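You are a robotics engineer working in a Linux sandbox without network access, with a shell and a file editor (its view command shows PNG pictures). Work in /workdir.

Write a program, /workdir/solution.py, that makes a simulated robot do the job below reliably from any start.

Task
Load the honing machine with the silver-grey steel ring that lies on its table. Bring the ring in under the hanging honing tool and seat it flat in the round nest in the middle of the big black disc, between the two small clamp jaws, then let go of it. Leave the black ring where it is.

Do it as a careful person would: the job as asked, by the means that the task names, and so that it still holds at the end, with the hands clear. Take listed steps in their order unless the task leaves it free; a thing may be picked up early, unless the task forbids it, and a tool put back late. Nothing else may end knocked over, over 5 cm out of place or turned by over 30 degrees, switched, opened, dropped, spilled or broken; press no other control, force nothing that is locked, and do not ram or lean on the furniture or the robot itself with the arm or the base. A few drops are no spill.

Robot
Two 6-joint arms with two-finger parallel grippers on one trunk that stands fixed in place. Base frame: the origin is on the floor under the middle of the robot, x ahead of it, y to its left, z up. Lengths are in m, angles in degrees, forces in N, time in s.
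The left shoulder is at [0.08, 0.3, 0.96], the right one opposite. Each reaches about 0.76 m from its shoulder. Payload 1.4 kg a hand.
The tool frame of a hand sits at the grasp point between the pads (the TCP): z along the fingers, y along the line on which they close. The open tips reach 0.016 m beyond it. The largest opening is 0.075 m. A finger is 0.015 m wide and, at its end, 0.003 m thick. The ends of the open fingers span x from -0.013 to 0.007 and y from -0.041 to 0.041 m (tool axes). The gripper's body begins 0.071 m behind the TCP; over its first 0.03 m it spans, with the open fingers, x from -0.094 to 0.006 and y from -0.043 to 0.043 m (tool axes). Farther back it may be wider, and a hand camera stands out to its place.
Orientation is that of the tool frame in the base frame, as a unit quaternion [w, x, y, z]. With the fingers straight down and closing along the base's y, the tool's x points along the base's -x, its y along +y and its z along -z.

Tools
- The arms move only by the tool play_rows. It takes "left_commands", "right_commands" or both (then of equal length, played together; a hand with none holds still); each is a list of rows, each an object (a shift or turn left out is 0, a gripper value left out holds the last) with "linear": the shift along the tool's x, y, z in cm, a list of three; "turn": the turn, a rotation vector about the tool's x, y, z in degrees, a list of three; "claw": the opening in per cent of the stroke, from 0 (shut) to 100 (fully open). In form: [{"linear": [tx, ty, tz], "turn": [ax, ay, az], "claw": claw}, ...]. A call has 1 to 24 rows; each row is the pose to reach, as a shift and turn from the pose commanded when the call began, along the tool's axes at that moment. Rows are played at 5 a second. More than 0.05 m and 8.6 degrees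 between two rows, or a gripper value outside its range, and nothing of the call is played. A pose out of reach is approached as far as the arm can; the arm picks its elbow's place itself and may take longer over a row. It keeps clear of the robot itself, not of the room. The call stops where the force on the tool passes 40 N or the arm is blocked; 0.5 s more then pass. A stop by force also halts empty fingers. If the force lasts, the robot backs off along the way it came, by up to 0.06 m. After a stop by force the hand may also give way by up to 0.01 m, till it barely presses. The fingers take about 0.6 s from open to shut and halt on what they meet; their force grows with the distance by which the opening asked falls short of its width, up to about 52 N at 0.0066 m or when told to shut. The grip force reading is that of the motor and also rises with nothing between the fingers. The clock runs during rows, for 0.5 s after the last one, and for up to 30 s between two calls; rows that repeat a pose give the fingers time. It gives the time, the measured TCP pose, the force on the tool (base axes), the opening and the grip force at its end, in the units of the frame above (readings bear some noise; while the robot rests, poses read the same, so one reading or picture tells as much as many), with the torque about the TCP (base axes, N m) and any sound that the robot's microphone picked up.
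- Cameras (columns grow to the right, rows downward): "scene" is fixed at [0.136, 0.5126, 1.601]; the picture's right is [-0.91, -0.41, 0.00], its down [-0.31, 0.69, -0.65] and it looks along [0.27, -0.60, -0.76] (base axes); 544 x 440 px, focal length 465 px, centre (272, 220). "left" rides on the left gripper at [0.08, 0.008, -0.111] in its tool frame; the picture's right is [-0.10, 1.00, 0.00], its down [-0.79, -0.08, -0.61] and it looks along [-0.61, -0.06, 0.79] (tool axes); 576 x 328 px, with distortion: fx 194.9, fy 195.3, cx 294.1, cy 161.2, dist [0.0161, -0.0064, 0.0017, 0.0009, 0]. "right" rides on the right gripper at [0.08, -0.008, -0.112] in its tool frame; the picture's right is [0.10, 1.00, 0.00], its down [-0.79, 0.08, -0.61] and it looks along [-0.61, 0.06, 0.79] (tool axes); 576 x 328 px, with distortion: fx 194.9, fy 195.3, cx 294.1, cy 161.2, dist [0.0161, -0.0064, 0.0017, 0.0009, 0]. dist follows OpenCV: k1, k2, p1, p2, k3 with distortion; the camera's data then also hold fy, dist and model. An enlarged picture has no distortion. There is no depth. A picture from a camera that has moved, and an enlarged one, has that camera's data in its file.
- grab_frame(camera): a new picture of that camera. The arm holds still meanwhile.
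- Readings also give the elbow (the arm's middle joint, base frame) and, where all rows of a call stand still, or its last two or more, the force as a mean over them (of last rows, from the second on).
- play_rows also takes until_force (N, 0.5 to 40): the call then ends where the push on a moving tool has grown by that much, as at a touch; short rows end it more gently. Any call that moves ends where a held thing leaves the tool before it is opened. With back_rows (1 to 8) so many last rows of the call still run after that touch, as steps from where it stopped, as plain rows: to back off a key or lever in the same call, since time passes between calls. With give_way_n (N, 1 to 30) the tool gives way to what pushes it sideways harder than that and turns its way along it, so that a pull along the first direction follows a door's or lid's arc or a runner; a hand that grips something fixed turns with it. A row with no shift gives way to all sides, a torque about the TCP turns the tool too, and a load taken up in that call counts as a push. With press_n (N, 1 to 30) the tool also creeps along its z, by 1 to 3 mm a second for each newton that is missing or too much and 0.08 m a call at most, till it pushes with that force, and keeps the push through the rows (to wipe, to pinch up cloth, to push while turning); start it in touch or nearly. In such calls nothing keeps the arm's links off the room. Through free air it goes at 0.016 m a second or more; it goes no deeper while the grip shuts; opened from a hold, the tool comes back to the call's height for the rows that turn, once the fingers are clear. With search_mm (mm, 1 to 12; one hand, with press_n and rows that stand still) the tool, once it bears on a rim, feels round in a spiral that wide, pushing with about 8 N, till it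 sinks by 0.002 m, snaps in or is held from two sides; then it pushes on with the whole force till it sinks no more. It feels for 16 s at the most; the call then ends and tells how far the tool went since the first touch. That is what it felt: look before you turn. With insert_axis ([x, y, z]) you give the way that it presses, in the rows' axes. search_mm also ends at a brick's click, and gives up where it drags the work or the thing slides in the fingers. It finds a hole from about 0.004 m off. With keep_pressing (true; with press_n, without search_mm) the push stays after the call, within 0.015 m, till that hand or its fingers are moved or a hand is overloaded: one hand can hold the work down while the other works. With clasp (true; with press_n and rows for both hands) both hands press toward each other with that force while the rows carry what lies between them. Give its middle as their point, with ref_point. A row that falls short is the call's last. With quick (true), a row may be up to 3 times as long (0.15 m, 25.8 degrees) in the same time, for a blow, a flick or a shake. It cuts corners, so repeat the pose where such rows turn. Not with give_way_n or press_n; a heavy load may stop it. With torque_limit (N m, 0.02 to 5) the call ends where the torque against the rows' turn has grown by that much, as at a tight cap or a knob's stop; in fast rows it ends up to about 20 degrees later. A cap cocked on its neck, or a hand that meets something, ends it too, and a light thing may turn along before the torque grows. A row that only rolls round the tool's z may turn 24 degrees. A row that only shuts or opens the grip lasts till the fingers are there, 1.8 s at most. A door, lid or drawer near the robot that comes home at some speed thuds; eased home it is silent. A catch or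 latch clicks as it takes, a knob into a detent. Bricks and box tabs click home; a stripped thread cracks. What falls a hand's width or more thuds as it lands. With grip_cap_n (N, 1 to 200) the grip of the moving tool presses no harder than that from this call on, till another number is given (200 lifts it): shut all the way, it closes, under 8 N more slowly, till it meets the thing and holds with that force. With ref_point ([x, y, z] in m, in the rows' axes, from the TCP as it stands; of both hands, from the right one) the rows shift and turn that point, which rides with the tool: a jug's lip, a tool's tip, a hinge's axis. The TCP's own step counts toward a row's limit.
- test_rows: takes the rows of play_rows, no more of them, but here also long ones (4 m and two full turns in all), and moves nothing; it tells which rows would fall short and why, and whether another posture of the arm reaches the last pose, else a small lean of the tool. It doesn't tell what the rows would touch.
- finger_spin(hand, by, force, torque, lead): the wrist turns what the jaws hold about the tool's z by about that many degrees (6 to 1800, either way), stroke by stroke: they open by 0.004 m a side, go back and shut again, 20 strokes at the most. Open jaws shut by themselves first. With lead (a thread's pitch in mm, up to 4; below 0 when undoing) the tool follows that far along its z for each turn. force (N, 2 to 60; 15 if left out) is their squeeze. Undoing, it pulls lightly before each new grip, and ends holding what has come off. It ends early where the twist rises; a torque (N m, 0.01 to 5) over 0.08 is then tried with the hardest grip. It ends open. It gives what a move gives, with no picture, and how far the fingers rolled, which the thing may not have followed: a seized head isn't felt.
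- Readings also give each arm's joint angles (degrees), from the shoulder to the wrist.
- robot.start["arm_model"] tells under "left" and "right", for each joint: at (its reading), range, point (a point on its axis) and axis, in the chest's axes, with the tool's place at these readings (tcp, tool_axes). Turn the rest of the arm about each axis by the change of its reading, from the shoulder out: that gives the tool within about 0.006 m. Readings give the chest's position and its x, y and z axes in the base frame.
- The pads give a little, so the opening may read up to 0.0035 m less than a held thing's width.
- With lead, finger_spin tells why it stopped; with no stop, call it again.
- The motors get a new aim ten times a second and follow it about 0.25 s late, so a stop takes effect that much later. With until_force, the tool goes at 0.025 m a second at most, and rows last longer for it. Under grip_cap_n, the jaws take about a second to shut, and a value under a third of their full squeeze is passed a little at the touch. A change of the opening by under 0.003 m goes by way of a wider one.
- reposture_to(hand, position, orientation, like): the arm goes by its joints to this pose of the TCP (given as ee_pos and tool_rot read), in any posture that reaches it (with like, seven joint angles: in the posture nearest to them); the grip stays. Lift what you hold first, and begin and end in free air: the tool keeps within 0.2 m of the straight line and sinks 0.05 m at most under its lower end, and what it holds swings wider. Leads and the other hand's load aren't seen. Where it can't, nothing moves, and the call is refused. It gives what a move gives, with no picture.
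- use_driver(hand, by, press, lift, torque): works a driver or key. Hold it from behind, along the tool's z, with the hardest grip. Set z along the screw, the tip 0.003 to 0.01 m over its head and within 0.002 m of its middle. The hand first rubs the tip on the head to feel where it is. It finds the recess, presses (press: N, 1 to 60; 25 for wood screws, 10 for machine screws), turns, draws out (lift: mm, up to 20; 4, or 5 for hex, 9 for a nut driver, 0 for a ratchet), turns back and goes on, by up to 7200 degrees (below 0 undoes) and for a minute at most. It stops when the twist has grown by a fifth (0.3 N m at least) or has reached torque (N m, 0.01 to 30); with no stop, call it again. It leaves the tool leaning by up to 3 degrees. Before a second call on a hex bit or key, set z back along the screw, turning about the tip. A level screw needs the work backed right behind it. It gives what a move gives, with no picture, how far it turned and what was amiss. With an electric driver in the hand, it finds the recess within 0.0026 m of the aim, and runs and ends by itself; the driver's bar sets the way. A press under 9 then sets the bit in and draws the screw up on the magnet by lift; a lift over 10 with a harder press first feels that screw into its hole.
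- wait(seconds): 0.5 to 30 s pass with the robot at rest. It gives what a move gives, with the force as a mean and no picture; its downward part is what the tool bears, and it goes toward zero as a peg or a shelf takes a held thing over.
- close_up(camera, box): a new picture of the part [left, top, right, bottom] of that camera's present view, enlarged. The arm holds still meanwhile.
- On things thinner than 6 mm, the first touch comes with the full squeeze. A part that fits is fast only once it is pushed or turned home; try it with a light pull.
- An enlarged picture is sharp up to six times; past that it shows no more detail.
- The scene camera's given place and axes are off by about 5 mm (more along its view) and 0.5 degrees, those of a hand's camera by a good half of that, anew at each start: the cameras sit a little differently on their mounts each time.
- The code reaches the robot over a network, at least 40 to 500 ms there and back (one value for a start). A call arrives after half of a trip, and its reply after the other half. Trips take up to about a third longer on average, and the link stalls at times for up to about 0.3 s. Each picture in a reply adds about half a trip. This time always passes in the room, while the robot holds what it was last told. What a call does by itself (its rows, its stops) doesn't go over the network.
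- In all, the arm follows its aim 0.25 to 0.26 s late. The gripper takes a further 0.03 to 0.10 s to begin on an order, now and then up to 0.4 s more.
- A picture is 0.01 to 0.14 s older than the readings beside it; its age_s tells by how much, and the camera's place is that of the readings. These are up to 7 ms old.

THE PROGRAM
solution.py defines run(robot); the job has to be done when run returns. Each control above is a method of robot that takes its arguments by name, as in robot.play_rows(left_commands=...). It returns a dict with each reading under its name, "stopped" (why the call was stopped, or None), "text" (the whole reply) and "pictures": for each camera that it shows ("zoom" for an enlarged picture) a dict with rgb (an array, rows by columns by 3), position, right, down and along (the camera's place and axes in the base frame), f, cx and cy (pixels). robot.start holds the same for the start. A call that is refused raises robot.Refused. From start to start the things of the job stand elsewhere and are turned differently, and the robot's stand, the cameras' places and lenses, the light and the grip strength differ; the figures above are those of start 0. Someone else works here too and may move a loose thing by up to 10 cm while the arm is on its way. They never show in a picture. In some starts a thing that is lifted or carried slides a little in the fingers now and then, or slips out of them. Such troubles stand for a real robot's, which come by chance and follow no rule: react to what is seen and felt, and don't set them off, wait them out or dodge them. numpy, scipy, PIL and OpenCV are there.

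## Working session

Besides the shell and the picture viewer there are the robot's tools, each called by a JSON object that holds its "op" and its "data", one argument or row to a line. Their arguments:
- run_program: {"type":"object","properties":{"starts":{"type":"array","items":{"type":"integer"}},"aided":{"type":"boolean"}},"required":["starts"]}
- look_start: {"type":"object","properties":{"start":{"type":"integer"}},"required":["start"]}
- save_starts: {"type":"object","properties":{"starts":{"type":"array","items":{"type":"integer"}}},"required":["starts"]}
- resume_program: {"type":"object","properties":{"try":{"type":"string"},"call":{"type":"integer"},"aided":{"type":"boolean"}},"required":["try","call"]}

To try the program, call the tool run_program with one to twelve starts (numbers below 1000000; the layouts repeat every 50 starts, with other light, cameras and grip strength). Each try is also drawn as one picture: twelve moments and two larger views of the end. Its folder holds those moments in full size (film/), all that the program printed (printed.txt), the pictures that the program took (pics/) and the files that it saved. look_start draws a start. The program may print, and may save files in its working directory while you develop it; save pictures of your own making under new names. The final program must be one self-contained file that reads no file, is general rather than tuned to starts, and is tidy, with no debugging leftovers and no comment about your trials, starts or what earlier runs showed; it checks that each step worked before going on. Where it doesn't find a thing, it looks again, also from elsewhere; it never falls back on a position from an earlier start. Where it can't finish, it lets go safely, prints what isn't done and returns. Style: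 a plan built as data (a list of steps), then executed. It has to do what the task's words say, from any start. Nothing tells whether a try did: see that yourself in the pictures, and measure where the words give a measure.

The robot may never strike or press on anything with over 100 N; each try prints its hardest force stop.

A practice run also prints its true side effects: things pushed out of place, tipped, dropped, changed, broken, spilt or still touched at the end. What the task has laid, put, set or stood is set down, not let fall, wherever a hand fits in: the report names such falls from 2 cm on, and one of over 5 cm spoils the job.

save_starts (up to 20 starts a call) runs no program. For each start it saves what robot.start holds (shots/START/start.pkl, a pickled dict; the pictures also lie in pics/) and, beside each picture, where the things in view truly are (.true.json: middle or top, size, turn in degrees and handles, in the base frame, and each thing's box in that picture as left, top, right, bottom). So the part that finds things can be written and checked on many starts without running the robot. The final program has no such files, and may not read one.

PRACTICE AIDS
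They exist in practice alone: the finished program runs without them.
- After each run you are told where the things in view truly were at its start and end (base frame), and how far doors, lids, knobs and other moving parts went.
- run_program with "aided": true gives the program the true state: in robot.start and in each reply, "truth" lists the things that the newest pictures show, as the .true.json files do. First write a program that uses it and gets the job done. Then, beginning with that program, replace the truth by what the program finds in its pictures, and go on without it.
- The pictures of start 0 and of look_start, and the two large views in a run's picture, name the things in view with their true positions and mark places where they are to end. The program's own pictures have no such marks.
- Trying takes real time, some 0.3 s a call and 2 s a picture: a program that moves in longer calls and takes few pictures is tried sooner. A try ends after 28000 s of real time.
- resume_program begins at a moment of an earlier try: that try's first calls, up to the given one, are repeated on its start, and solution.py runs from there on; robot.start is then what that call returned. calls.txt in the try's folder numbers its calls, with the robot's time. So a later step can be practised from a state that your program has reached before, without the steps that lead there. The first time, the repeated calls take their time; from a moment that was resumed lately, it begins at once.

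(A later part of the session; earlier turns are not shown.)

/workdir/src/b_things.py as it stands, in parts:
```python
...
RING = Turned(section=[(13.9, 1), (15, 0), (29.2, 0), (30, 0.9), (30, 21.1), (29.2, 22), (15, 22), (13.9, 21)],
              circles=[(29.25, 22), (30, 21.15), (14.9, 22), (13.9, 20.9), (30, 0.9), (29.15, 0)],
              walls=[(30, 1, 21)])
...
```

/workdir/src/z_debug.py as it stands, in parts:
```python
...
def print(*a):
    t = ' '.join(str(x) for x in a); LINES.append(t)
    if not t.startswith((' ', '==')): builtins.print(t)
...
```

```bash
cd /workdir; cat src/z_debug.py; cat src/a_vision.py
```

```text
# ================= development logging only =================
import pickle, time
np.set_printoptions(precision=1, suppress=True, linewidth=220)
LOG = []
EXTRA = False
LINES = []
import builtins
def print(*a):
    t = ' '.join(str(x) for x in a); LINES.append(t)
    if not t.startswith((' ', '==')): builtins.print(t)
STATE = dict(step='', truth=None, t=0, job=None)
def _ang(R):
    y, r, p = Rotation.from_matrix(R).as_euler('ZXY', degrees=True); return np.array([y, (180 - p + 180) % 360 - 180, r])
def _truth():
    T = STATE['truth']
    if not T: return ''
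    r = [t for t in T if t['name'] == 'raw ring']; n = STATE.get('nest')
    if not r or n is None: return ''
    return f"TRUE ring {1000*(np.array(r[0]['centre'])-n-[0,0,.011])} tilt {r[0].get('tilt')}"
class Spy:
    def __init__(s, robot):
        s._r = robot; s.start = robot.start; s.Refused = robot.Refused; s.note(robot.start)
    def note(s, o):
        STATE['truth'] = o.get('truth') or STATE['truth']; STATE['t'] = o.get('t', STATE['t']); STATE['reply'] = o if 't' in o else STATE.get('reply')
        for t in o.get('truth') or []:
            if t['name'] == 'honing nest': STATE['nest'] = np.array(t['top'])
    def __getattr__(s, k):
        f = getattr(s._r, k)
        def g(**kw):
            STATE['calls'] = STATE.get('calls', 0) + 1
            o = f(**kw); s.note(o)
            if kw.get('camera') == 'scene' and (STATE.get('drop') or [0])[0] == 'blind': o['pictures']['scene']['rgb'] = o['pictures']['scene']['rgb'] * 0 + 80; print('FORCED BLIND')
            if o.get('stopped'): print('      STOPPED', o['stopped'], '|', o['text'][:o['text'].index('t: ')])
            elif 'out of reach' in o.get('text', ''): print('OUT OF REACH', [(a, b) for a, b in o.items() if 'reach' in a])
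            elif 'sound' in o.get('text', '').lower() or 'heard' in o.get('text', '').lower(): print('      SOUND', o['text'][-200:])
            for c, p in (o.get('pictures') or {}).items():
                LOG.append(dict(tag=STATE['step'][:22], cam=kw.get('camera'), pic=p, truth=o.get('truth'), fits=[], call=STATE['calls']))
            return o
        return g
_fit = fit
def fit(view, part, guess, a, b, behind=()):
    pose, sup = _fit(view, part, guess, a, b, behind)
    name = {id(RING): 'RING', id(NEST): 'NEST', id(NEST_ON_DISC): 'NEST_ON_DISC'}.get(id(part), 'FINGERS')
    job = STATE['job']
    rel = 1000 * job.machine.inward(pose.place) if job.machine is not None else ''
    print(f"      fit {name} sup {sup:.2f} moved {1000*(pose.place-guess.place)} turned {turn_of(pose.axes@guess.axes.T)} in-machine {rel}")
    if LOG: LOG[-1]['fits'].append(dict(name=name, guess=(guess.place, guess.axes), pose=(pose.place, pose.axes), sup=sup, spread=(a, b), cam=view.camera.place, camera=(view.camera.place, view.camera.axes), behind=[(o is RING, p.place, p.axes) for o, p in behind]))
    return pose, sup
_follow = Arm.follow
MOVES = []
def follow(self, path, load, touching):
    q0 = self.joints; trim = self.trim
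    r = _follow(self, path, load, touching); goal = self.forward(path[-1])[0]
    h = turn([0, 0, -self.heading(self.pose.place)]); job = STATE['job']; m = (job.machine or Pose()).inverse() @ self.pose
    lag = self.aim - self.rest_aim(self.joints, self.load) + self.trim
    MOVES.append(dict(q0=q0, goal=path[-1], q=self.joints, lag=lag, load=load, touching=touching, trim=trim, step=STATE['step']))
    print(f"    #{STATE['calls']} t{STATE['t']} miss {1000*h@(self.pose.place-goal.place)} hand {1000*m.place} {_ang(m.axes)} ask {(path[-1]-q0).clip(-9,9)} got {(self.joints-q0).clip(-9,9)} lag {lag} elb {self.joints[2]} w {1000*self.opening:.1f} L{self.load}", _truth())
    return r
Arm.follow = follow
_srn = Job.see_ring_and_nest
def srn(self, *a):
    r = _srn(self, *a); h = self.held.inverse()
    print(f"    SEEN ring {1000*r.place} tilt {np.degrees(r.axes[:2,2])} tip {1000*h.outward(TIP)} {_ang(h.axes)}", _truth())
    return r
Job.see_ring_and_nest = srn
_br = brightness
def brightness(view, ring):
    b = _br(view, ring); print(f"      brightness {b:.0f} white {table_brightness(view, STATE['job'].machine):.0f} at {1000*STATE['job'].machine.inward(ring.place)}"); return b
def _wrap(step):
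    def f(job):
        STATE['step'] = step.name; STATE['job'] = job; print('==', step.name, 't', STATE['t'], 'call', STATE.get('calls', 0))
        r = step.action(job)
        kind, w = STATE.get('drop') or (None, None)
        if step.name == 'bring the ring before the nest' and kind == 'drop':
            STATE.pop('drop'); print('FORCED DROP at', w)
            job.carry(job.seat.shifted([w[0], w[1], 0.018]), pace=0.012)
            job.see_ring_and_nest(0.004)
            job.carry(job.seat.shifted(w), pace=0.012)
            job.arm.load = 0.0; job.arm.set_fingers(OPEN); job.check(None)
        if step.name == 'check the hold' and kind in ('put', 'fall'):
            STATE.pop('drop'); print('FORCED', kind, w)
            spot = job.facing(w, 0.7)
            if kind == 'put':
                job.carry(spot.shifted(0.04 * UP)); job.carry(spot, pace=0.008, touching=True); job.arm.nudge(load=0.0, touching=True)
            else: job.carry(spot)
            job.arm.load = 0.0; job.arm.set_fingers(OPEN); job.check(None)
        if step.name == 'bring the ring before the nest' and kind == 'stuck':
            STATE.pop('drop'); print('FORCED STUCK', w); job.carry(job.facing(w, 0.3))
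            def never(self): raise Setback('forced')
            Job.lift = never; Job.put_down = never
            raise Setback('forced')
        if step.name == 'look over the table' and kind == 'bump':
            STATE.pop('drop'); print('FORCED BUMP', w)
            spot = job.machine @ job.facing(w, 0.7) @ Pose([0, 0, 0], hand_axes(0, 30))
            job.go(spot.shifted(0.09 * UP)); job.go(spot, pace=0.008); print('no stop')
            job.go(spot.shifted(-0.07 * UP), pace=0.008); print('no stop'); raise Setback('bumped')
        if step.name == 'look over the table' and kind == 'stale':
            STATE.pop('drop'); print('FORCED STALE', w); job.ring = job.ring.shifted(w)
        if step.name == 'line up with the ring' and kind == 'late':
            STATE.pop('drop'); print('FORCED LATE', w); job.ring = job.ring.shifted(w); job.grip = job.grip.shifted(w)
            job.go(approach(job.grip, 0.048, 0.005))
        if EXTRA and step.name == 'look over the table':
            for places in ODD_PLACES:
                STATE['step'] = 'odd'
                v = job.arm.look(np.vstack([(job.machine @ g).outward(RING.hull(0.013)) for g in places]))
                LOG[-1].update(camera=(v.camera.place, v.camera.axes), machine=(job.machine.place, job.machine.axes))
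        if step.name == 'line up with the ring': print('    grip', _ang(job.grip.axes), 1000 * job.machine.inward(job.grip.outward(TIP)), 'ring', 1000 * job.machine.inward(job.ring.place), np.degrees(job.ring.axes[:2, 2]), _truth())
        if step.name in ('check the hold', 'bring the ring before the nest') and job.held is not None:
            h = job.held.inverse(); print('    held tip', 1000 * h.outward(TIP), _ang(h.axes), 'cost %.2f' % job.best_seat(job.held)[1], 'reach %.1f' % (1000 * job.arm.spare_reach(job.machine @ job.best_seat(job.held)[0] @ h)), 'seat', turn_of(job.best_seat(job.held)[0].axes))
        return r
    return step._replace(action=f)
PLAN = [_wrap(s) for s in PLAN]
_run = run
DROPS = {}
def run(robot):
    for t in robot.start.get('truth') or []:
        if t['name'] == 'raw ring': STATE['drop'] = DROPS.get(tuple(np.round(np.array(t['centre'][:2]) * 1000).astype(int).tolist()))
    try: _run(Spy(robot))
    finally: pickle.dump(LOG, open('log.pkl', 'wb')); pickle.dump(MOVES, open('moves.pkl', 'wb')); open('debug.txt', 'w').write('\n'.join(LINES) + '\n')
"""Load the honing machine: seat the silver-grey ring in the nest under the honing tool.

The ring and the nest are found by fitting their edges to camera pictures. The hand comes in steeply
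slanted, so that it passes under the honing tool, and is steered by what its own camera sees.
Lengths are in m and angles in degrees unless a table says otherwise.
"""

from collections import Counter, namedtuple
from itertools import product

import cv2
import numpy as np
from scipy.spatial.transform import Rotation

# ---------------------------------------------------------------------------------------- geometry

UP = np.array([0.0, 0.0, 1.0])


def unit(v):
    return v / np.maximum(np.linalg.norm(v, axis=-1, keepdims=True), 1e-12)


def turn(vector):
    """Rotation matrix of a rotation vector."""
    return cv2.Rodrigues(np.radians(np.array(vector, float)))[0]


def turn_of(matrix):
    """Rotation vector of a rotation matrix."""
    return Rotation.from_matrix(matrix).as_rotvec(degrees=True)


def bearing(vector):
    return np.degrees(np.arctan2(vector[1], vector[0]))


def hand_axes(yaw, slant):
    """Tool axes with the fingers slanted from straight down towards the yaw, closing level."""
    return turn([0, 0, yaw]) @ turn([0, 180 - slant, 0])


class Pose:
    """A place and three axes."""

    def __init__(self, place=(0, 0, 0), axes=np.eye(3)):
        self.place, self.axes = np.array(place, float), np.array(axes, float)

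    def __matmul__(self, other):
        return Pose(self.outward(other.place), self.axes @ other.axes)

    def inverse(self):
        return Pose(-self.place @ self.axes, self.axes.T)

    def outward(self, points):
        return np.asarray(points) @ self.axes.T + self.place

    def inward(self, points):
        return (np.asarray(points) - self.place) @ self.axes

    def shifted(self, shift):
        return Pose(self.place + shift, self.axes)

    def towards(self, other, share):
        swing = turn_of(other.axes @ self.axes.T)
        return Pose(self.place + share * (other.place - self.place), turn(share * swing) @ self.axes)

    def steps_to(self, other, shift, swing):
        """How many steps of at most this shift and swing lead to the other pose."""
        return max(np.linalg.norm(other.place - self.place) / shift,
                   np.linalg.norm(turn_of(other.axes @ self.axes.T)) / swing)

    def tilt(self):
        return np.degrees(np.arccos(np.clip(self.axes[2, 2], -1, 1)))


# ------------------------------------------------------------------------------------------ vision

class View:
    """A picture together with its camera."""

    def __init__(self, picture):
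        self.camera = Pose(picture["position"], np.array([picture["right"], picture["down"], picture["along"]]).T)
        self.dist = picture.get("dist")
        self.focal = np.array([picture["f"], picture.get("fy", picture["f"])], float)
        self.centre = np.array([picture["cx"], picture["cy"]], float) - (0.5 if self.dist is None else 0.0)
        self.grey = np.asarray(picture["rgb"], np.float32).mean(axis=2)
        self.tone = cv2.GaussianBlur(np.log(self.grey + 30.0), (0, 0), 0.6)
        self.size = np.array(self.grey.shape[::-1])

    def project(self, points):
        local = self.camera.inward(points)
        xy = np.clip(local[..., :2] / np.maximum(local[..., 2:], 1e-3), -2.0, 2.0)
        if self.dist is not None:
            k1, k2, p1, p2, k3 = self.dist
            x, y, r2 = xy[..., 0], xy[..., 1], (xy ** 2).sum(-1)
            gain = 1 + r2 * (k1 + r2 * (k2 + r2 * k3))
            xy = np.stack([x * gain + 2 * p1 * x * y + p2 * (r2 + 2 * x * x),
                           y * gain + 2 * p2 * x * y + p1 * (r2 + 2 * y * y)], -1)
        return xy * self.focal + self.centre

    def shows(self, pixels, margin=2):
        return ((pixels >= margin) & (pixels <= self.size - 1 - margin)).all(-1)

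    def sample(self, image, pixels):
        flat = pixels.reshape(len(pixels), -1, 2).astype(np.float32)
        values = cv2.remap(image, flat, None, cv2.INTER_LINEAR, borderMode=cv2.BORDER_REPLICATE)
        return values.reshape(pixels.shape[:-1])

    def box_round(self, points):
        """The box of the picture's shape that holds the points, enlarging six times at most."""
        pixels = self.project(points)
        low, high = pixels.min(0), pixels.max(0)
        size = self.size * np.clip(((high - low) / self.size).max(), 1 / 6, 0.9)
        corner = np.clip((low + high - size) / 2, 0, self.size - 1 - size)
        return [int(v) for v in (*corner, *(corner + size))]


def circle(radius, height, count=24, shift=0.0, arc=(0, 360)):
    angle = np.radians(np.linspace(*arc, count + 1))
    return np.c_[shift + radius * np.cos(angle), radius * np.sin(angle), np.full(count + 1, height)]


class Turned:
    """A round part, given in mm by its section (radius, height), its edge circles (radius, height),
    its walls (radius, bottom, top) and any further edge lines."""

    CELL = 0.00025

    def __init__(self, section, circles, walls, lines=()):
        self.walls, self.lines, self.round = walls, list(lines), not lines
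        for radius, height in circles:
            count = int(np.clip(radius * 1.2, 18, 90))
            self.lines.append(circle(radius * (1 + (np.pi / count) ** 2 / 3), height, count))
        section = np.array(section) / 1000
        (self.radius, self.top), self.bottom = section.max(0), section[:, 1].min()
        self.low = self.bottom - 0.002
        cells = np.round((section - [0, self.low]) / self.CELL).astype(np.int32)
        mask = np.zeros(cells.max(0)[::-1] + 8, np.uint8)
        cv2.fillPoly(mask, [cells], 1)
        self.mask = cv2.erode(mask, np.ones((3, 3), np.uint8)) > 0

    def hull(self, margin):
        """Points that enclose the part with a margin."""
        return np.vstack([circle(self.radius + margin, z) for z in (self.bottom - margin, self.top + margin)])

    def hides(self, points, eye):
        """Which points this part hides from the eye, both in its own frame."""
        steps = np.r_[np.arange(0.0007, 0.01, 0.0007), np.arange(0.01, 0.14, 0.002)]
        ray = points[:, None] + unit(eye - points)[:, None] * steps[:, None]
        col = np.round(np.hypot(ray[..., 0], ray[..., 1]) / self.CELL).astype(int)
        row = np.round((ray[..., 2] - self.low) / self.CELL).astype(int)
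        rows, cols = self.mask.shape
        return self.mask[row.clip(0, rows - 1), col.clip(0, cols - 1)].any(1)

    def edges(self, eye):
        """Starts and ends of the short edge pieces seen from the eye."""
        lines = list(self.lines)
        for radius, bottom, top in self.walls:
            spread = np.arccos(min(1.0, radius / 1000 / np.hypot(*eye[:2])))
            for angle in np.arctan2(eye[1], eye[0]) + np.array([-spread, spread]):
                x, y = radius * np.cos(angle), radius * np.sin(angle)
                lines.append(np.linspace([x, y, bottom], [x, y, top], int((top - bottom) / 2.5) + 1))
        starts, ends = np.vstack([line[:-1] for line in lines]) / 1000, np.vstack([line[1:] for line in lines]) / 1000
        seen = ~self.hides((starts + ends) / 2, eye)
        return starts[seen], ends[seen]


class Fingers:
    """The outline of the open fingers in the tool frame, from that of one finger in mm."""

    round = False

    def __init__(self, opening, outline):
        starts, ends = [], []
        for a, b in zip(outline[:-1], outline[1:]):
            line = np.linspace(a, b, int(np.linalg.norm(np.subtract(a, b)) / 2.5) + 2) / 1000 + [0, opening / 2, 0]
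            starts += [line[:-1], line[:-1] * [1, -1, 1]]
            ends += [line[1:], line[1:] * [1, -1, 1]]
        self.starts, self.ends = np.vstack(starts), np.vstack(ends)

    def edges(self, eye):
        return self.starts, self.ends


def edge_peaks(view, a, b, normal, reach):
    """Offsets and strengths of the contrast steps across the picture pieces from a to b."""
    offsets = np.arange(-reach - 2, reach + 3)
    along = a[:, None] + (b - a)[:, None] * np.linspace(0.05, 0.95, 8)[:, None]
    across = along[:, :, None] + normal[:, None, None] * offsets[:, None]
    profile = view.sample(view.tone, across).mean(1)
    slope = np.abs(profile[:, 2:] - profile[:, :-2]) / 2
    before, here, after = slope[:, :-2], slope[:, 1:-1], slope[:, 2:]
    peak = (here > before) & (here >= after) & (here > 0.004)
    shift = np.where(peak, 0.5 * (before - after) / np.minimum(before - 2 * here + after, -1e-9), 0)
    strength = np.where(peak, here / (here + 0.025), 0)
    best = np.argsort(-strength, axis=1)[:, :max(3, reach // 3)]
    return np.take_along_axis(offsets[2:-2] + shift, best, 1), np.take_along_axis(strength, best, 1)


def fit(view, part, guess, place_spread, turn_spread, behind=()):
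    """The pose near the guess at which the part's edges lie best on the picture's, and its support (0 to 1).

    The spreads tell how far off the guess may be; behind lists the (part, pose) that may hide it.
    """
    scale = np.array([place_spread] * 3 + [turn_spread] * 2 + [0 if part.round else turn_spread])
    rng = np.random.default_rng(0)

    def posed(x):
        return Pose(guess.place + x[:3] * scale[:3], guess.axes @ turn(x[3:] * scale[3:]))

    state, support = np.zeros(6), 0.0
    for width in (1.0, 0.35, 0.1, 0.03):
        pose = posed(state)
        starts, ends = part.edges(pose.inward(view.camera.place))
        middles = (starts + ends) / 2
        a, b, m = (view.project(pose.outward(p)) for p in (starts, ends, middles))
        keep = view.shows(m) & (np.linalg.norm(b - a, axis=1) > 0.2)
        for other, at in behind:
            keep &= ~other.hides(at.inward(pose.outward(middles)), at.inward(view.camera.place))
        if keep.sum() < 12:
            return guess, 0.0
        a, b, m, middles = a[keep], b[keep], m[keep], middles[keep]
        normal = unit(b - a)[:, ::-1] * [-1, 1]
        jac = np.stack([((view.project(posed(state + d).outward(middles)) - m) * normal).sum(1)
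                        for d in 0.01 * np.eye(6)], 1) / 0.01
        travel = width * np.percentile(np.linalg.norm(jac, axis=1), 90)
        offsets, strength = edge_peaks(view, a, b, normal, int(np.clip(2.5 * travel, 5, 110)))

        def match(steps, blur):
            miss = offsets - (steps @ jac.T)[..., None]
            pull = strength * np.exp(-0.5 * (miss / blur) ** 2)
            nearest = pull.argmax(-1)[..., None]
            weight = np.take_along_axis(pull, nearest, -1)[..., 0]
            score = weight.sum(-1) - 0.5 * ((state + steps) ** 2).sum(-1)
            return score, weight, np.take_along_axis(miss, nearest, -1)[..., 0]

        blur = max(1.0, travel / 5)
        steps = np.vstack([np.zeros(6), width * rng.normal(size=(int(3000 * width), 6))])
        scores = np.concatenate([match(chunk, blur)[0] for chunk in np.array_split(steps, 10)])
        steps = np.vstack([steps[:1], steps[np.argsort(-scores)[:int(60 * width) + 4]]])
        for blur in np.geomspace(blur, max(0.9, blur / 4), 10):
            _, weight, miss = match(steps, blur)
            weight = weight / blur ** 2
            hessian = np.einsum("ng,gi,gj->nij", weight, jac, jac) + np.eye(6)
            steps += np.linalg.solve(hessian, ((weight * miss) @ jac - state - steps)[..., None])[..., 0]
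        score, weight, _ = match(steps, blur)
        state, support = state + steps[score.argmax()], float(weight[score.argmax()].mean())
    return posed(state), support


def best_fit(view, part, tries, behind=()):
    """The best fit from these (guess, place spread, turn spread); the first clear one ends the search."""
    best = None, -1.0
    for guess, place_spread, turn_spread in tries:
        best = max(best, fit(view, part, guess, place_spread, turn_spread, behind), key=lambda found: found[1])
        if best[1] > 0.62:
            break
    if best[1] < 0.55:  # a fit from far off can come to rest short of the part
        again = fit(view, part, best[0], *tries[0][1:], behind)
        return again if again[1] > best[1] + 0.05 else best
    return best


def circle_votes(view, frame, area, circles):
    """Likely centres of a set of level circles, best first, as (score, x, y) in the frame.

    A circle is (radius, height, shift along x, dark inside, first and last angle).
    """
    cell = 0.002
    pad = int(max(c[0] + abs(c[2]) for c in circles) / cell) + 3
    xs, ys = (np.arange(round(lo / cell) - pad, round(hi / cell) + pad + 1) * cell for lo, hi in area)
    x, y = np.meshgrid(xs, ys, indexing="ij")
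    total = np.zeros(x.shape, np.float32)
    for radius, height, shift, dark_inside, arc in circles:
        pixels = view.project(frame.outward(np.stack([x, y, np.full_like(x, height)], -1)))
        flat = cv2.GaussianBlur(view.sample(view.tone, pixels), (0, 0), 0.8)
        gx, gy = (g * view.shows(pixels) for g in np.gradient(flat))
        power = gx ** 2 + gy ** 2 + 0.02 ** 2
        angle = np.radians(np.linspace(*arc, 360))
        if dark_inside:
            pairs = [(gx / np.sqrt(power), np.cos(angle)), (gy / np.sqrt(power), np.sin(angle))]
        else:
            pairs = [((gx ** 2 - gy ** 2) / power, np.cos(2 * angle)), (2 * gx * gy / power, np.sin(2 * angle))]
        cells = np.round(pad + np.array([shift + radius * np.cos(angle), radius * np.sin(angle)]) / cell).astype(int)
        for field, weights in pairs:
            kernel = np.zeros((2 * pad + 1, 2 * pad + 1), np.float32)
            np.add.at(kernel, tuple(cells), weights / len(angle) / len(circles))
            total += cv2.filter2D(field.astype(np.float32), -1, kernel)
    inner = np.s_[pad:-pad, pad:-pad]
    total, x, y = total[inner], x[inner], y[inner]
    peaks = total == cv2.dilate(total, np.ones((15, 15), np.uint8))
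    return sorted(zip(total[peaks], x[peaks], y[peaks]), reverse=True)
```

```bash
cd /workdir; cat > t28.py <<'E'
import glob,re,numpy as np
rows=[]
for f in sorted(glob.glob('runs/0[23]*_start*/debug.txt')):
    step=''
    for l in open(f):
        if l.startswith('=='): step=l[3:].split(' t ')[0]
        m=re.search(r'miss \[([^\]]*)\]',l)
        if m:
            v=np.array(m.group(1).split(),float); rows.append((np.linalg.norm(v),f.split('/')[1],step,v))
rows.sort(key=lambda r:-r[0])
print(len(rows))
for r in rows[:70]: print('%.1f'%r[0],r[1],r[2],r[3])
E
python3 t28.py; grep -n "grip \[" runs/035_start10/debug.txt | head; grep -n "fit RING\|^==\|^[a-z]" runs/035_start10/debug.txt | sed -n 1,140p | cut -c1-190 | tail -90
```

```text
1644
718.1 024_start4 look over the table [ 245.7 -566.7  366.2]
662.8 024_start1 look over the table [ 232.1 -433.8  444.1]
662.4 024_start22 look over the table [325.4 437.9 375.7]
123.4 021_start0 line up with the ring [ -23.    55.2 -107.9]
101.5 021_start12 line up with the ring [-41.4  52.8 -76.2]
94.3 035_start10 grip the ring [ 13.  -36.3  86.1]
93.9 035_start10 grip the ring [ 12.6 -35.6  86. ]
93.6 035_start10 grip the ring [ 12.4 -35.4  85.8]
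92.9 035_start10 grip the ring [ 10.9 -33.9  85.8]
85.8 035_start10 grip the ring [  8.  -27.6  80.8]
85.7 035_start10 grip the ring [  8.6 -27.6  80.7]
85.5 035_start10 grip the ring [  8.1 -27.5  80.6]
85.5 035_start10 grip the ring [  6.7 -26.8  80.9]
83.8 025_start4 look over the table [-2.9  1.  83.7]
83.6 025_start1 look over the table [-3.8  1.3 83.5]
83.3 035_start10 grip the ring [  7.5 -28.1  78.1]
82.6 021_start0 look over the table [ -2.    0.4 -82.6]
82.5 035_start10 grip the ring [  7.  -27.2  77.6]
82.4 035_start10 grip the ring [  6.8 -26.9  77.6]
82.4 035_start10 grip the ring [  6.  -26.7  77.7]
81.4 021_start12 look over the table [ -1.4  -0.4 -81.4]
81.0 021_start12 find the nest [ -1.1   1.  -81. ]
80.0 021_start0 find the nest [ -1.5   0.7 -80. ]
78.2 035_start10 grip the ring [  3.7 -22.8  74.7]
78.1 035_start10 grip the ring [  3.6 -22.7  74.6]
77.9 035_start10 grip the ring [  3.6 -22.4  74.5]
77.7 035_start10 grip the ring [  2.3 -21.9  74.5]
77.3 021_start12 find the nest [ -2.9   0.4 -77.2]
76.5 021_start0 find the nest [ -1.9  -0.2 -76.5]
75.6 035_start7 look over the table [ 0.1  0.1 75.6]
75.1 025_start13 look over the table [-1.8 -3.1 75. ]
73.5 025_start22 look over the table [-0.8 -1.3 73.5]
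71.3 035_start10 grip the ring [  3.4 -20.2  68.3]
71.3 035_start10 grip the ring [  3.2 -20.1  68.3]
71.2 035_start10 grip the ring [  3.7 -20.5  68.1]
70.3 035_start10 grip the ring [  2.4 -19.6  67.5]
63.9 035_start10 grip the ring [  5.9 -16.3  61.5]
63.7 035_start10 grip the ring [  4.7 -16.8  61.3]
63.7 035_start10 grip the ring [  6.2 -16.3  61.3]
63.6 035_start10 grip the ring [  5.7 -16.5  61.2]
55.7 021_start0 find the nest [ -1.6  -0.3 -55.7]
50.4 021_start0 find the nest [  0.7   0.7 -50.4]
34.1 035_start6 free the hand [-14.1  -0.1 -31.1]
29.1 032_start90 bring the ring before the nest [-10.2   0.5 -27.3]
28.6 021_start0 free the hand [-11.    6.7 -25.5]
27.1 029_start40 free the hand [ 7.9 -0.5 25.9]
24.8 029_start40 free the hand [ 7.6 -0.4 23.6]
22.6 029_start40 free the hand [ 7.5 -1.3 21.3]
22.5 029_start40 free the hand [ 7.2  0.8 21.3]
21.9 032_start90 lift the ring [ 9.9 -3.  19.3]
21.7 029_start40 free the hand [ 8.3 -0.4 20.1]
21.5 032_start90 lift the ring [ 7.9  0.1 20. ]
21.4 032_start90 lift the ring [ 8.1 -2.1 19.7]
21.1 032_start90 lift the ring [ 9.   0.6 19.1]
20.9 025_start13 check the seat [ -3.2  -1.2 -20.6]
20.5 032_start90 lift the ring [ 6.1 -0.9 19.5]
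19.9 029_start40 free the hand [ 8.5  1.3 17.9]
19.7 035_start10 grip the ring [  0.5  -1.3 -19.7]
19.1 029_start40 free the hand [ 9.3 -2.2 16.5]
18.9 029_start40 centre the ring over the nest [ -7.3  -1.9 -17.3]
17.8 029_start40 free the hand [ 8.  -1.  15.9]
17.4 032_start90 lift the ring [ 8.9 -0.1 15. ]
17.4 032_start90 lift the ring [ 7.3  1.1 15.8]
17.3 020_start2 free the hand [ 1.8  0.8 17.2]
16.5 032_start90 lift the ring [ 5.   0.4 15.7]
16.3 029_start40 free the hand [ 7.   1.5 14.6]
15.7 035_start7 look over the table [ 1.4 -0.5 15.6]
15.6 029_start40 free the hand [ 8.   0.5 13.4]
15.2 032_start90 lift the ring [ 5.  -0.4 14.4]
15.0 024_start13 centre the ring over the nest [ 2.  -0.3 14.9]
28:    grip [-29.8  63.6   0. ] [-208.1  -76.   -18.5] ring [-209.8  -75.2  -30.1] [-0.   1.2] TRUE ring [-208.  -77.  -30.] tilt 0
209:    grip [ 24.1 101.8   0. ] [-77.7 -12.   -3.5] ring [-67.6  -8.1  -7.8] [-52.4 -19.8] TRUE ring [-76. -15.   1.] tilt 90
528:    grip [23.9 94.   0. ] [-79.7 -13.8  -0.6] ring [-70.1 -10.4  -6.4] [-50.7 -18.1] TRUE ring [-76. -15.   1.] tilt 90
692:    grip [ 24.4 102.5  -0. ] [-72.2 -12.8  -1.7] ring [-61.4 -10.   -5.2] [-55.  -14.2] TRUE ring [-76. -15.   1.] tilt 90
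855:    grip [ 23.9 108.2   0. ] [-81.  -18.   -0.2] ring [-70.1 -15.3  -3.4] [-55.3 -13.8] TRUE ring [-76. -15.   1.] tilt 90
1022:    grip [ 23.6 100.5  -0. ] [-81.1 -14.8  -0.1] ring [-70.9 -11.4  -4.7] [-52.8 -17.7] TRUE ring [-76. -15.   1.] tilt 90
1181:    grip [23.8 99.3  0. ] [-81.1 -15.4   0.2] ring [-70.9 -12.4  -4.6] [-53.2 -15.7] TRUE ring [-76. -15.   1.] tilt 90
86:      fit RING sup 0.25 moved [10.8 -0.3  7.3] turned [7.7 9.1 2.9] in-machine [-158.6  -84.6  -14.8]
87:      fit RING sup 0.21 moved [ 2.9 -2.1  4.3] turned [6.7 7.3 2.5] in-machine [-161.8  -97.7  -17.8]
88:      fit RING sup 0.18 moved [-3.8 -4.7  1. ] turned [-1.9  6.2  0.3] in-machine [-163.3 -111.4  -21.1]
89:      fit RING sup 0.17 moved [-6.4 -9.6  2.5] turned [0.8 4.3 0.8] in-machine [-159.9 -127.2  -19.6]
90:      fit RING sup 0.23 moved [3.9 3.2 3.5] turned [0.4 5.7 0.9] in-machine [-143.3 -124.8  -18.6]
91:      fit RING sup 0.23 moved [4.2 3.3 8.3] turned [1.5 1.9 0.6] in-machine [-135.9 -134.9  -13.8]
92:      fit RING sup 0.31 moved [-0.9  0.2  0.4] turned [0.2 0.4 0. ] in-machine [-183.7   -3.3  -13.1]
93:      fit RING sup 0.46 moved [-1.8 -1.5  5.6] turned [-0.1 13.6  0. ] in-machine [-1.8 -1.5  7.6]
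94:      fit RING sup 0.47 moved [-2.4 -1.5 -2.3] turned [-0.1 13.7  0. ] in-machine [-2.4 -1.5  7.7]
95:      fit RING sup 0.31 moved [-3.3 -4.7 -6.6] turned [-1.7  4.1  0. ] in-machine [ -3.3 -22.7   3.4]
96:      fit RING sup 0.53 moved [-3.2  3.3 -2.1] turned [ 0.1 13.6  0. ] in-machine [-3.2 21.3  7.9]
97:      fit RING sup 0.29 moved [-8.  -2.5 -2.9] turned [6.4 1.  0. ] in-machine [-26.   -2.5   7.1]
98:      fit RING sup 0.30 moved [-5.   1.1 -1. ] turned [1.  5.6 0. ] in-machine [-23.  -16.9   9. ]
99:      fit RING sup 0.50 moved [ 5.  -2.5  0.3] turned [ 0.1 13.7  0. ] in-machine [-13.   15.5  10.3]
100:      fit RING sup 0.32 moved [-3.9  0.5 -3.8] turned [1.1 6.3 0. ] in-machine [-39.9   0.5   6.2]
101:      fit RING sup 0.31 moved [ 0.   7.4 -2.2] turned [5.7 9.3 0. ] in-machine [-36.  -10.6   7.8]
102:      fit RING sup 0.34 moved [ 1.3 -2.  -1.1] turned [ 0.9 -0.6  0. ] in-machine [-34.7  16.    8.9]
103:      fit RING sup 0.34 moved [ -5.1   1.2 -11.7] turned [2.1 1.9 0. ] in-machine [12.9  1.2 -1.7]
104:      fit RING sup 0.29 moved [-6.1 -3.9 -9.8] turned [0.3 4.7 0. ] in-machine [ 11.9 -21.9   0.2]
105:      fit RING sup 0.52 moved [-2.4  3.3 -6.7] turned [ 0.2 13.6  0. ] in-machine [15.6 21.3  3.3]
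106:      fit RING sup 0.25 moved [-6.2  1.9 -1.8] turned [5.8 2.  1.1] in-machine [-32.3  47.    0.7]
107:      fit RING sup 0.27 moved [-5.7  5.2  0.7] turned [-1.1 -1.7  0.5] in-machine [-37.9  61.   -1.7]
108:      fit RING sup 0.24 moved [-7.1  7.9 -2.4] turned [-6.  -5.4 -0.4] in-machine [-43.9  44.7   0.1]
109:      fit RING sup 0.25 moved [0.8 5.7 1.7] turned [ -8.6 -11.6   1.3] in-machine [-44.7  51.2  -0.7]
110:      fit RING sup 0.22 moved [1.3 9.7 0.7] turned [-4.5 -3.  -2.3] in-machine [-43.8  35.7   3.1]
111:      fit RING sup 0.26 moved [-3.   7.1 -1.9] turned [ 6.7 -8.6  6.2] in-machine [-58.7  39.3  -4.3]
112:      fit RING sup 0.27 moved [ 0.9  2.1 -4.2] turned [-1.  12.6 -3.9] in-machine [-49.4  15.6  -1.8]
113:      fit RING sup 0.27 moved [-0.4 -0.9  3.6] turned [-4.  10.  -3.9] in-machine [-62.6  15.8   1.2]
114:      fit RING sup 0.24 moved [4.3 3.8 1.6] turned [-1.1  4.  -1. ] in-machine [-47.8   3.8   4. ]
115:      fit RING sup 0.22 moved [2.  6.7 6.4] turned [-1.6  2.6 -0.9] in-machine [-62.4   6.7   4. ]
116:      fit RING sup 0.36 moved [-0.6 -7.4 -6.5] turned [ -2.4 -11.3  -4.9] in-machine [-50.9 -20.9  -4.1]
117:      fit RING sup 0.34 moved [ 0.4 -3.1  0.5] turned [ -2.8 -12.1  -3.6] in-machine [-61.8 -19.8  -1.9]
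118:      fit RING sup 0.26 moved [ 1.2 -2.7  1.4] turned [ 5.6 -6.7  1.4] in-machine [-43.9 -28.8   3.8]
119:      fit RING sup 0.24 moved [-4.9  6.1 10.5] turned [-0.9  2.9  0.4] in-machine [-60.7 -26.1   8.1]
120:      fit RING sup 0.26 moved [ 1.6  3.7 -1.5] turned [-5.7 -5.4 -7.3] in-machine [-35.2 -33.1   1. ]
121:      fit RING sup 0.23 moved [ 0.1  5.  -3.6] turned [-7.3  0.3 -3. ] in-machine [-45.4 -40.5  -6. ]
122:      fit RING sup 0.26 moved [-4.  -5.5  6.9] turned [  4.7 -10.5  -6.3] in-machine [-30.  -50.6   9.4]
123:      fit RING sup 0.23 moved [-7.3  1.8  3.6] turned [ 3.5 -2.2 -0.1] in-machine [-39.4 -53.9   1.2]
124:      fit RING sup 0.53 moved [-0.7  0.   0.2] turned [ 0.  0. -0.] in-machine [-3.9 21.3  8.1]
130:      fit RING sup 0.71 moved [ 3.3  4.5 -1.9] turned [-1.8 -0.   0. ] in-machine [-208.7  114.5  -31.9]
131:      fit RING sup 0.34 moved [-0.5  0.6  0.7] turned [0.6 1.3 0. ] in-machine [-226.5  186.6  -29.3]
132:      fit RING sup 0.37 moved [ 2.   1.2 -1.9] turned [-0.8 -2.1  0. ] in-machine [-192.   281.2  -31.9]
133:      fit RING sup 0.48 moved [1.5 0.2 1.1] turned [ 1.1 -0.5  0. ] in-machine [-58.5  -9.8 -16.9]
134:      fit RING sup 0.37 moved [ 0.9  5.4 -0.8] turned [ 1.2 -2.4  0. ] in-machine [-153.1  -34.6  -18.8]
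139:      fit RING sup 0.28 moved [-1.5  1.4  2.4] turned [-3.6 -5.5 -0.1] in-machine [-60.   -8.4 -14.5]
140:      fit RING sup 0.28 moved [-2.1 -2.   2.5] turned [-3.4 -4.6 -0.1] in-machine [-62.2 -10.4 -12.1]
141:      fit RING sup 0.17 moved [2.4 1.6 6.2] turned [5.1 0.1 1.1] in-machine [-137.8  139.8  -15.9]
142:      fit RING sup 0.22 moved [ 3.  -9.  -5.6] turned [-2.3  2.5 -0.9] in-machine [-144.2  119.   -27.7]
143:      fit RING sup 0.24 moved [ 5.9 -5.3 -3.4] turned [-10.9   6.   -3.4] in-machine [-147.7  112.3  -25.5]
144:      fit RING sup 0.19 moved [ 0.4 -1.2  2.2] turned [ 1.3  8.9 -0.8] in-machine [-159.   105.6  -19.9]
145:      fit RING sup 0.20 moved [-1.7 -3.5 -2.3] turned [ 2.3 -0.4  0.6] in-machine [-166.5   92.1  -24.4]
146:      fit RING sup 0.21 moved [-5.3 -0.7 -4.4] turned [3.5 3.  0.6] in-machine [-174.8   83.5  -26.5]
147:      fit RING sup 0.26 moved [ 3.7 -3.4  0.6] turned [ 3.1 13.8 -0.3] in-machine [-169.8   69.2  -21.6]
148:      fit RING sup 0.18 moved [-6.9 -3.3 -4.3] turned [ 2.4 -5.   1. ] in-machine [-184.    57.6  -26.4]
149:      fit RING sup 0.24 moved [4.2 3.1 5.4] turned [-2.8  8.3 -1.2] in-machine [-175.8   52.   -16.7]
150:      fit RING sup 0.20 moved [-2.4  2.3  2.9] turned [0.9 1.6 0.2] in-machine [-184.6   39.1  -19.2]
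151:      fit RING sup 0.21 moved [ 2.6 -6.6  3.8] turned [1.2 0.3 0.3] in-machine [-181.1   18.   -18.4]
152:      fit RING sup 0.19 moved [-0.2  2.4  6.9] turned [1.  0.4 0.3] in-machine [-184.9   14.7  -15.2]
153:      fit RING sup 0.24 moved [ 6.2  3.  -0.5] turned [6.4 5.  1.8] in-machine [-178.9    3.   -22.6]
154:      fit RING sup 0.23 moved [ 0.6  1.5 12.5] turned [2.1 6.3 0.7] in-machine [-184.1  -10.8   -9.7]
155:      fit RING sup 0.19 moved [3.4 0.3 0.6] turned [3.7 0.4 1. ] in-machine [-180.4  -24.3  -21.5]
156:      fit RING sup 0.25 moved [ 2.5  1.2 11. ] turned [0.8 2.4 0.3] in-machine [-179.6  -35.6  -11.1]
157:      fit RING sup 0.24 moved [5.2 8.5 6.5] turned [-3.7  1.8 -0.9] in-machine [-174.8  -40.4  -15.6]
158:      fit RING sup 0.24 moved [5.4 9.8 4.9] turned [-2.5  4.3 -0.3] in-machine [-171.7  -51.1  -17.2]
159:      fit RING sup 0.24 moved [ 9.9 -4.5  8.7] turned [2.9 1.2 0.9] in-machine [-163.7  -77.2  -13.4]
160:      fit RING sup 0.24 moved [8.5 7.5 7. ] turned [ 0.9 -0.4  0.2] in-machine [-160.9  -76.8  -15.1]
161:      fit RING sup 0.22 moved [6.2 4.3 4.1] turned [-0.2 11.7  1.2] in-machine [-158.5  -91.3  -18. ]
162:      fit RING sup 0.17 moved [ 0.1 -0.7  5.1] turned [1.8 4.7 1. ] in-machine [-159.3 -107.4  -17. ]
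163:      fit RING sup 0.16 moved [ 0.9  3.4 -0.1] turned [-1.5  9.   0.9] in-machine [-152.6 -114.1  -22.2]
164:      fit RING sup 0.18 moved [2.5 4.1 0.4] turned [ 2.4 10.4  2.1] in-machine [-144.6 -123.9  -21.7]
165:      fit RING sup 0.15 moved [ 0.3 -6.9  0.1] turned [5.8 2.3 1.7] in-machine [-139.8 -145.1  -22. ]
166:      fit RING sup 0.25 moved [0.2 0.9 9.2] turned [ 2.3  1.8 -0. ] in-machine [-169.6   70.1  -12.4]
167:      fit RING sup 0.38 moved [-3.5 -1.  -0.7] turned [-2.1  8.7  0. ] in-machine [-3.5 -1.   1.3]
168:      fit RING sup 0.36 moved [ -7.1  -4.1 -14.7] turned [ 2.2 -0.9  0. ] in-machine [-7.1 -4.1 -4.7]
169:      fit RING sup 0.25 moved [1.4 4.2 3.5] turned [ 5.4 -0.6  0. ] in-machine [  1.4 -13.8  13.5]
170:      fit RING sup 0.27 moved [ 1.6 -0.   3. ] turned [-1.2 -2.9  0. ] in-machine [ 1.6 18.  13. ]
171:      fit RING sup 0.29 moved [ 0.7 -1.6 -5.4] turned [-3.1  3.8  0. ] in-machine [-17.3  -1.6   4.6]
172:      fit RING sup 0.32 moved [-5.7  2.9 -2.9] turned [5.8 4.1 0. ] in-machine [-23.7 -15.1   7.1]
173:      fit RING sup 0.30 moved [-5.1  7.5 -3.7] turned [ -1.  -12.3   0. ] in-machine [-23.1  25.5   6.3]
174:      fit RING sup 0.32 moved [ 7.3  0.9 -3.7] turned [-7.4 -1.9  0. ] in-machine [-28.7   0.9   6.3]
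175:      fit RING sup 0.35 moved [ 2.8  9.7 -4.7] turned [0.2 5.3 0. ] in-machine [-33.2  -8.3   5.3]
176:      fit RING sup 0.31 moved [-7.4  1.2  2.5] turned [ 3.4 -3.4  0. ] in-machine [-43.4  19.2  12.5]
177:      fit RING sup 0.26 moved [-4.4 -0.5 -0.9] turned [ 3.4 -1.5  0. ] in-machine [13.6 -0.5  9.1]
178:      fit RING sup 0.27 moved [ 1.3  4.5 -2.8] turned [-2.1 -1.8  0. ] in-machine [ 19.3 -13.5   7.2]
179:      fit RING sup 0.29 moved [ 3.1  5.3 -3.4] turned [ 3.8 -2.7  0. ] in-machine [21.1 23.3  6.6]
180:      fit RING sup 0.30 moved [ 2.6 -2.1  1.3] turned [ 1.  -1.6  1.8] in-machine [-23.5  42.9   3.8]
181:      fit RING sup 0.24 moved [ 7.6 -4.2  0.5] turned [ 0.5 -5.9  3.2] in-machine [-24.6  51.5  -1.9]
182:      fit RING sup 0.30 moved [  4.5 -11.3   1.8] turned [-6.  -2.5 -2.3] in-machine [-32.3  25.5   4.3]
183:      fit RING sup 0.27 moved [-3.6 -1.8 -7.5] turned [-2.2 -2.4  0.1] in-machine [-49.1  43.7  -9.9]
184:      fit RING sup 0.33 moved [ 3.  -2.3  4.6] turned [-9.8  1.7 -8.8] in-machine [-42.1  23.8   7.1]
```

```bash
cd /workdir; cat > t29.py <<'E'
import glob,re,numpy as np
rows=[]
for f in sorted(glob.glob('runs/0[23]*_start*/debug.txt')):
    step=''; cur=[]
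    for l in open(f):
        if l.startswith('=='): step=l[3:].split(' t ')[0]
        m=re.search(r'fit RING sup (\S+) moved \[([^\]]*)\] turned \[([^\]]*)\]',l)
        if m and step.startswith('line up'):
            cur.append((float(m.group(1)),np.linalg.norm(np.array(m.group(3).split(),float))))
        elif cur and not l.strip().startswith('fit'):
            s,t=max(cur); cur=[]
            if s>0.44: rows.append((t,s,f.split('/')[1]))
rows.sort(reverse=True); print(len(rows))
for r in rows[:32]: print('%.1f %.2f %s'%r)
print(np.percentile([r[1] for r in rows],[1,5,10,25,50]))
E
python3 t29.py
```

```text
190
19.4 0.50 035_start10
14.9 0.47 035_start10
9.3 0.48 035_start10
8.3 0.60 035_start10
7.8 0.50 035_start10
5.6 0.49 035_start10
5.5 0.52 035_start10
4.6 0.47 035_start10
4.5 0.54 035_start10
3.7 0.56 035_start10
3.5 0.52 035_start10
3.1 0.66 021_start14
3.0 0.48 035_start10
2.9 0.66 020_start5
2.9 0.59 021_start10
2.8 0.63 026_start205
2.8 0.66 021_start5
2.8 0.60 024_start4
2.7 0.64 035_start5
2.7 0.59 035_start4
2.7 0.60 021_start4
2.6 0.63 025_start4
2.6 0.74 035_start8
2.6 0.59 025_start22
2.6 0.65 020_start2
2.5 0.59 024_start22
2.4 0.60 035_start4
2.4 0.59 020_start4
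2.3 0.67 026_start209
2.2 0.59 021_start2
2.2 0.61 035_start2
2.1 0.65 035_start6
[0.4789 0.5145 0.55   0.58   0.61  ]
```

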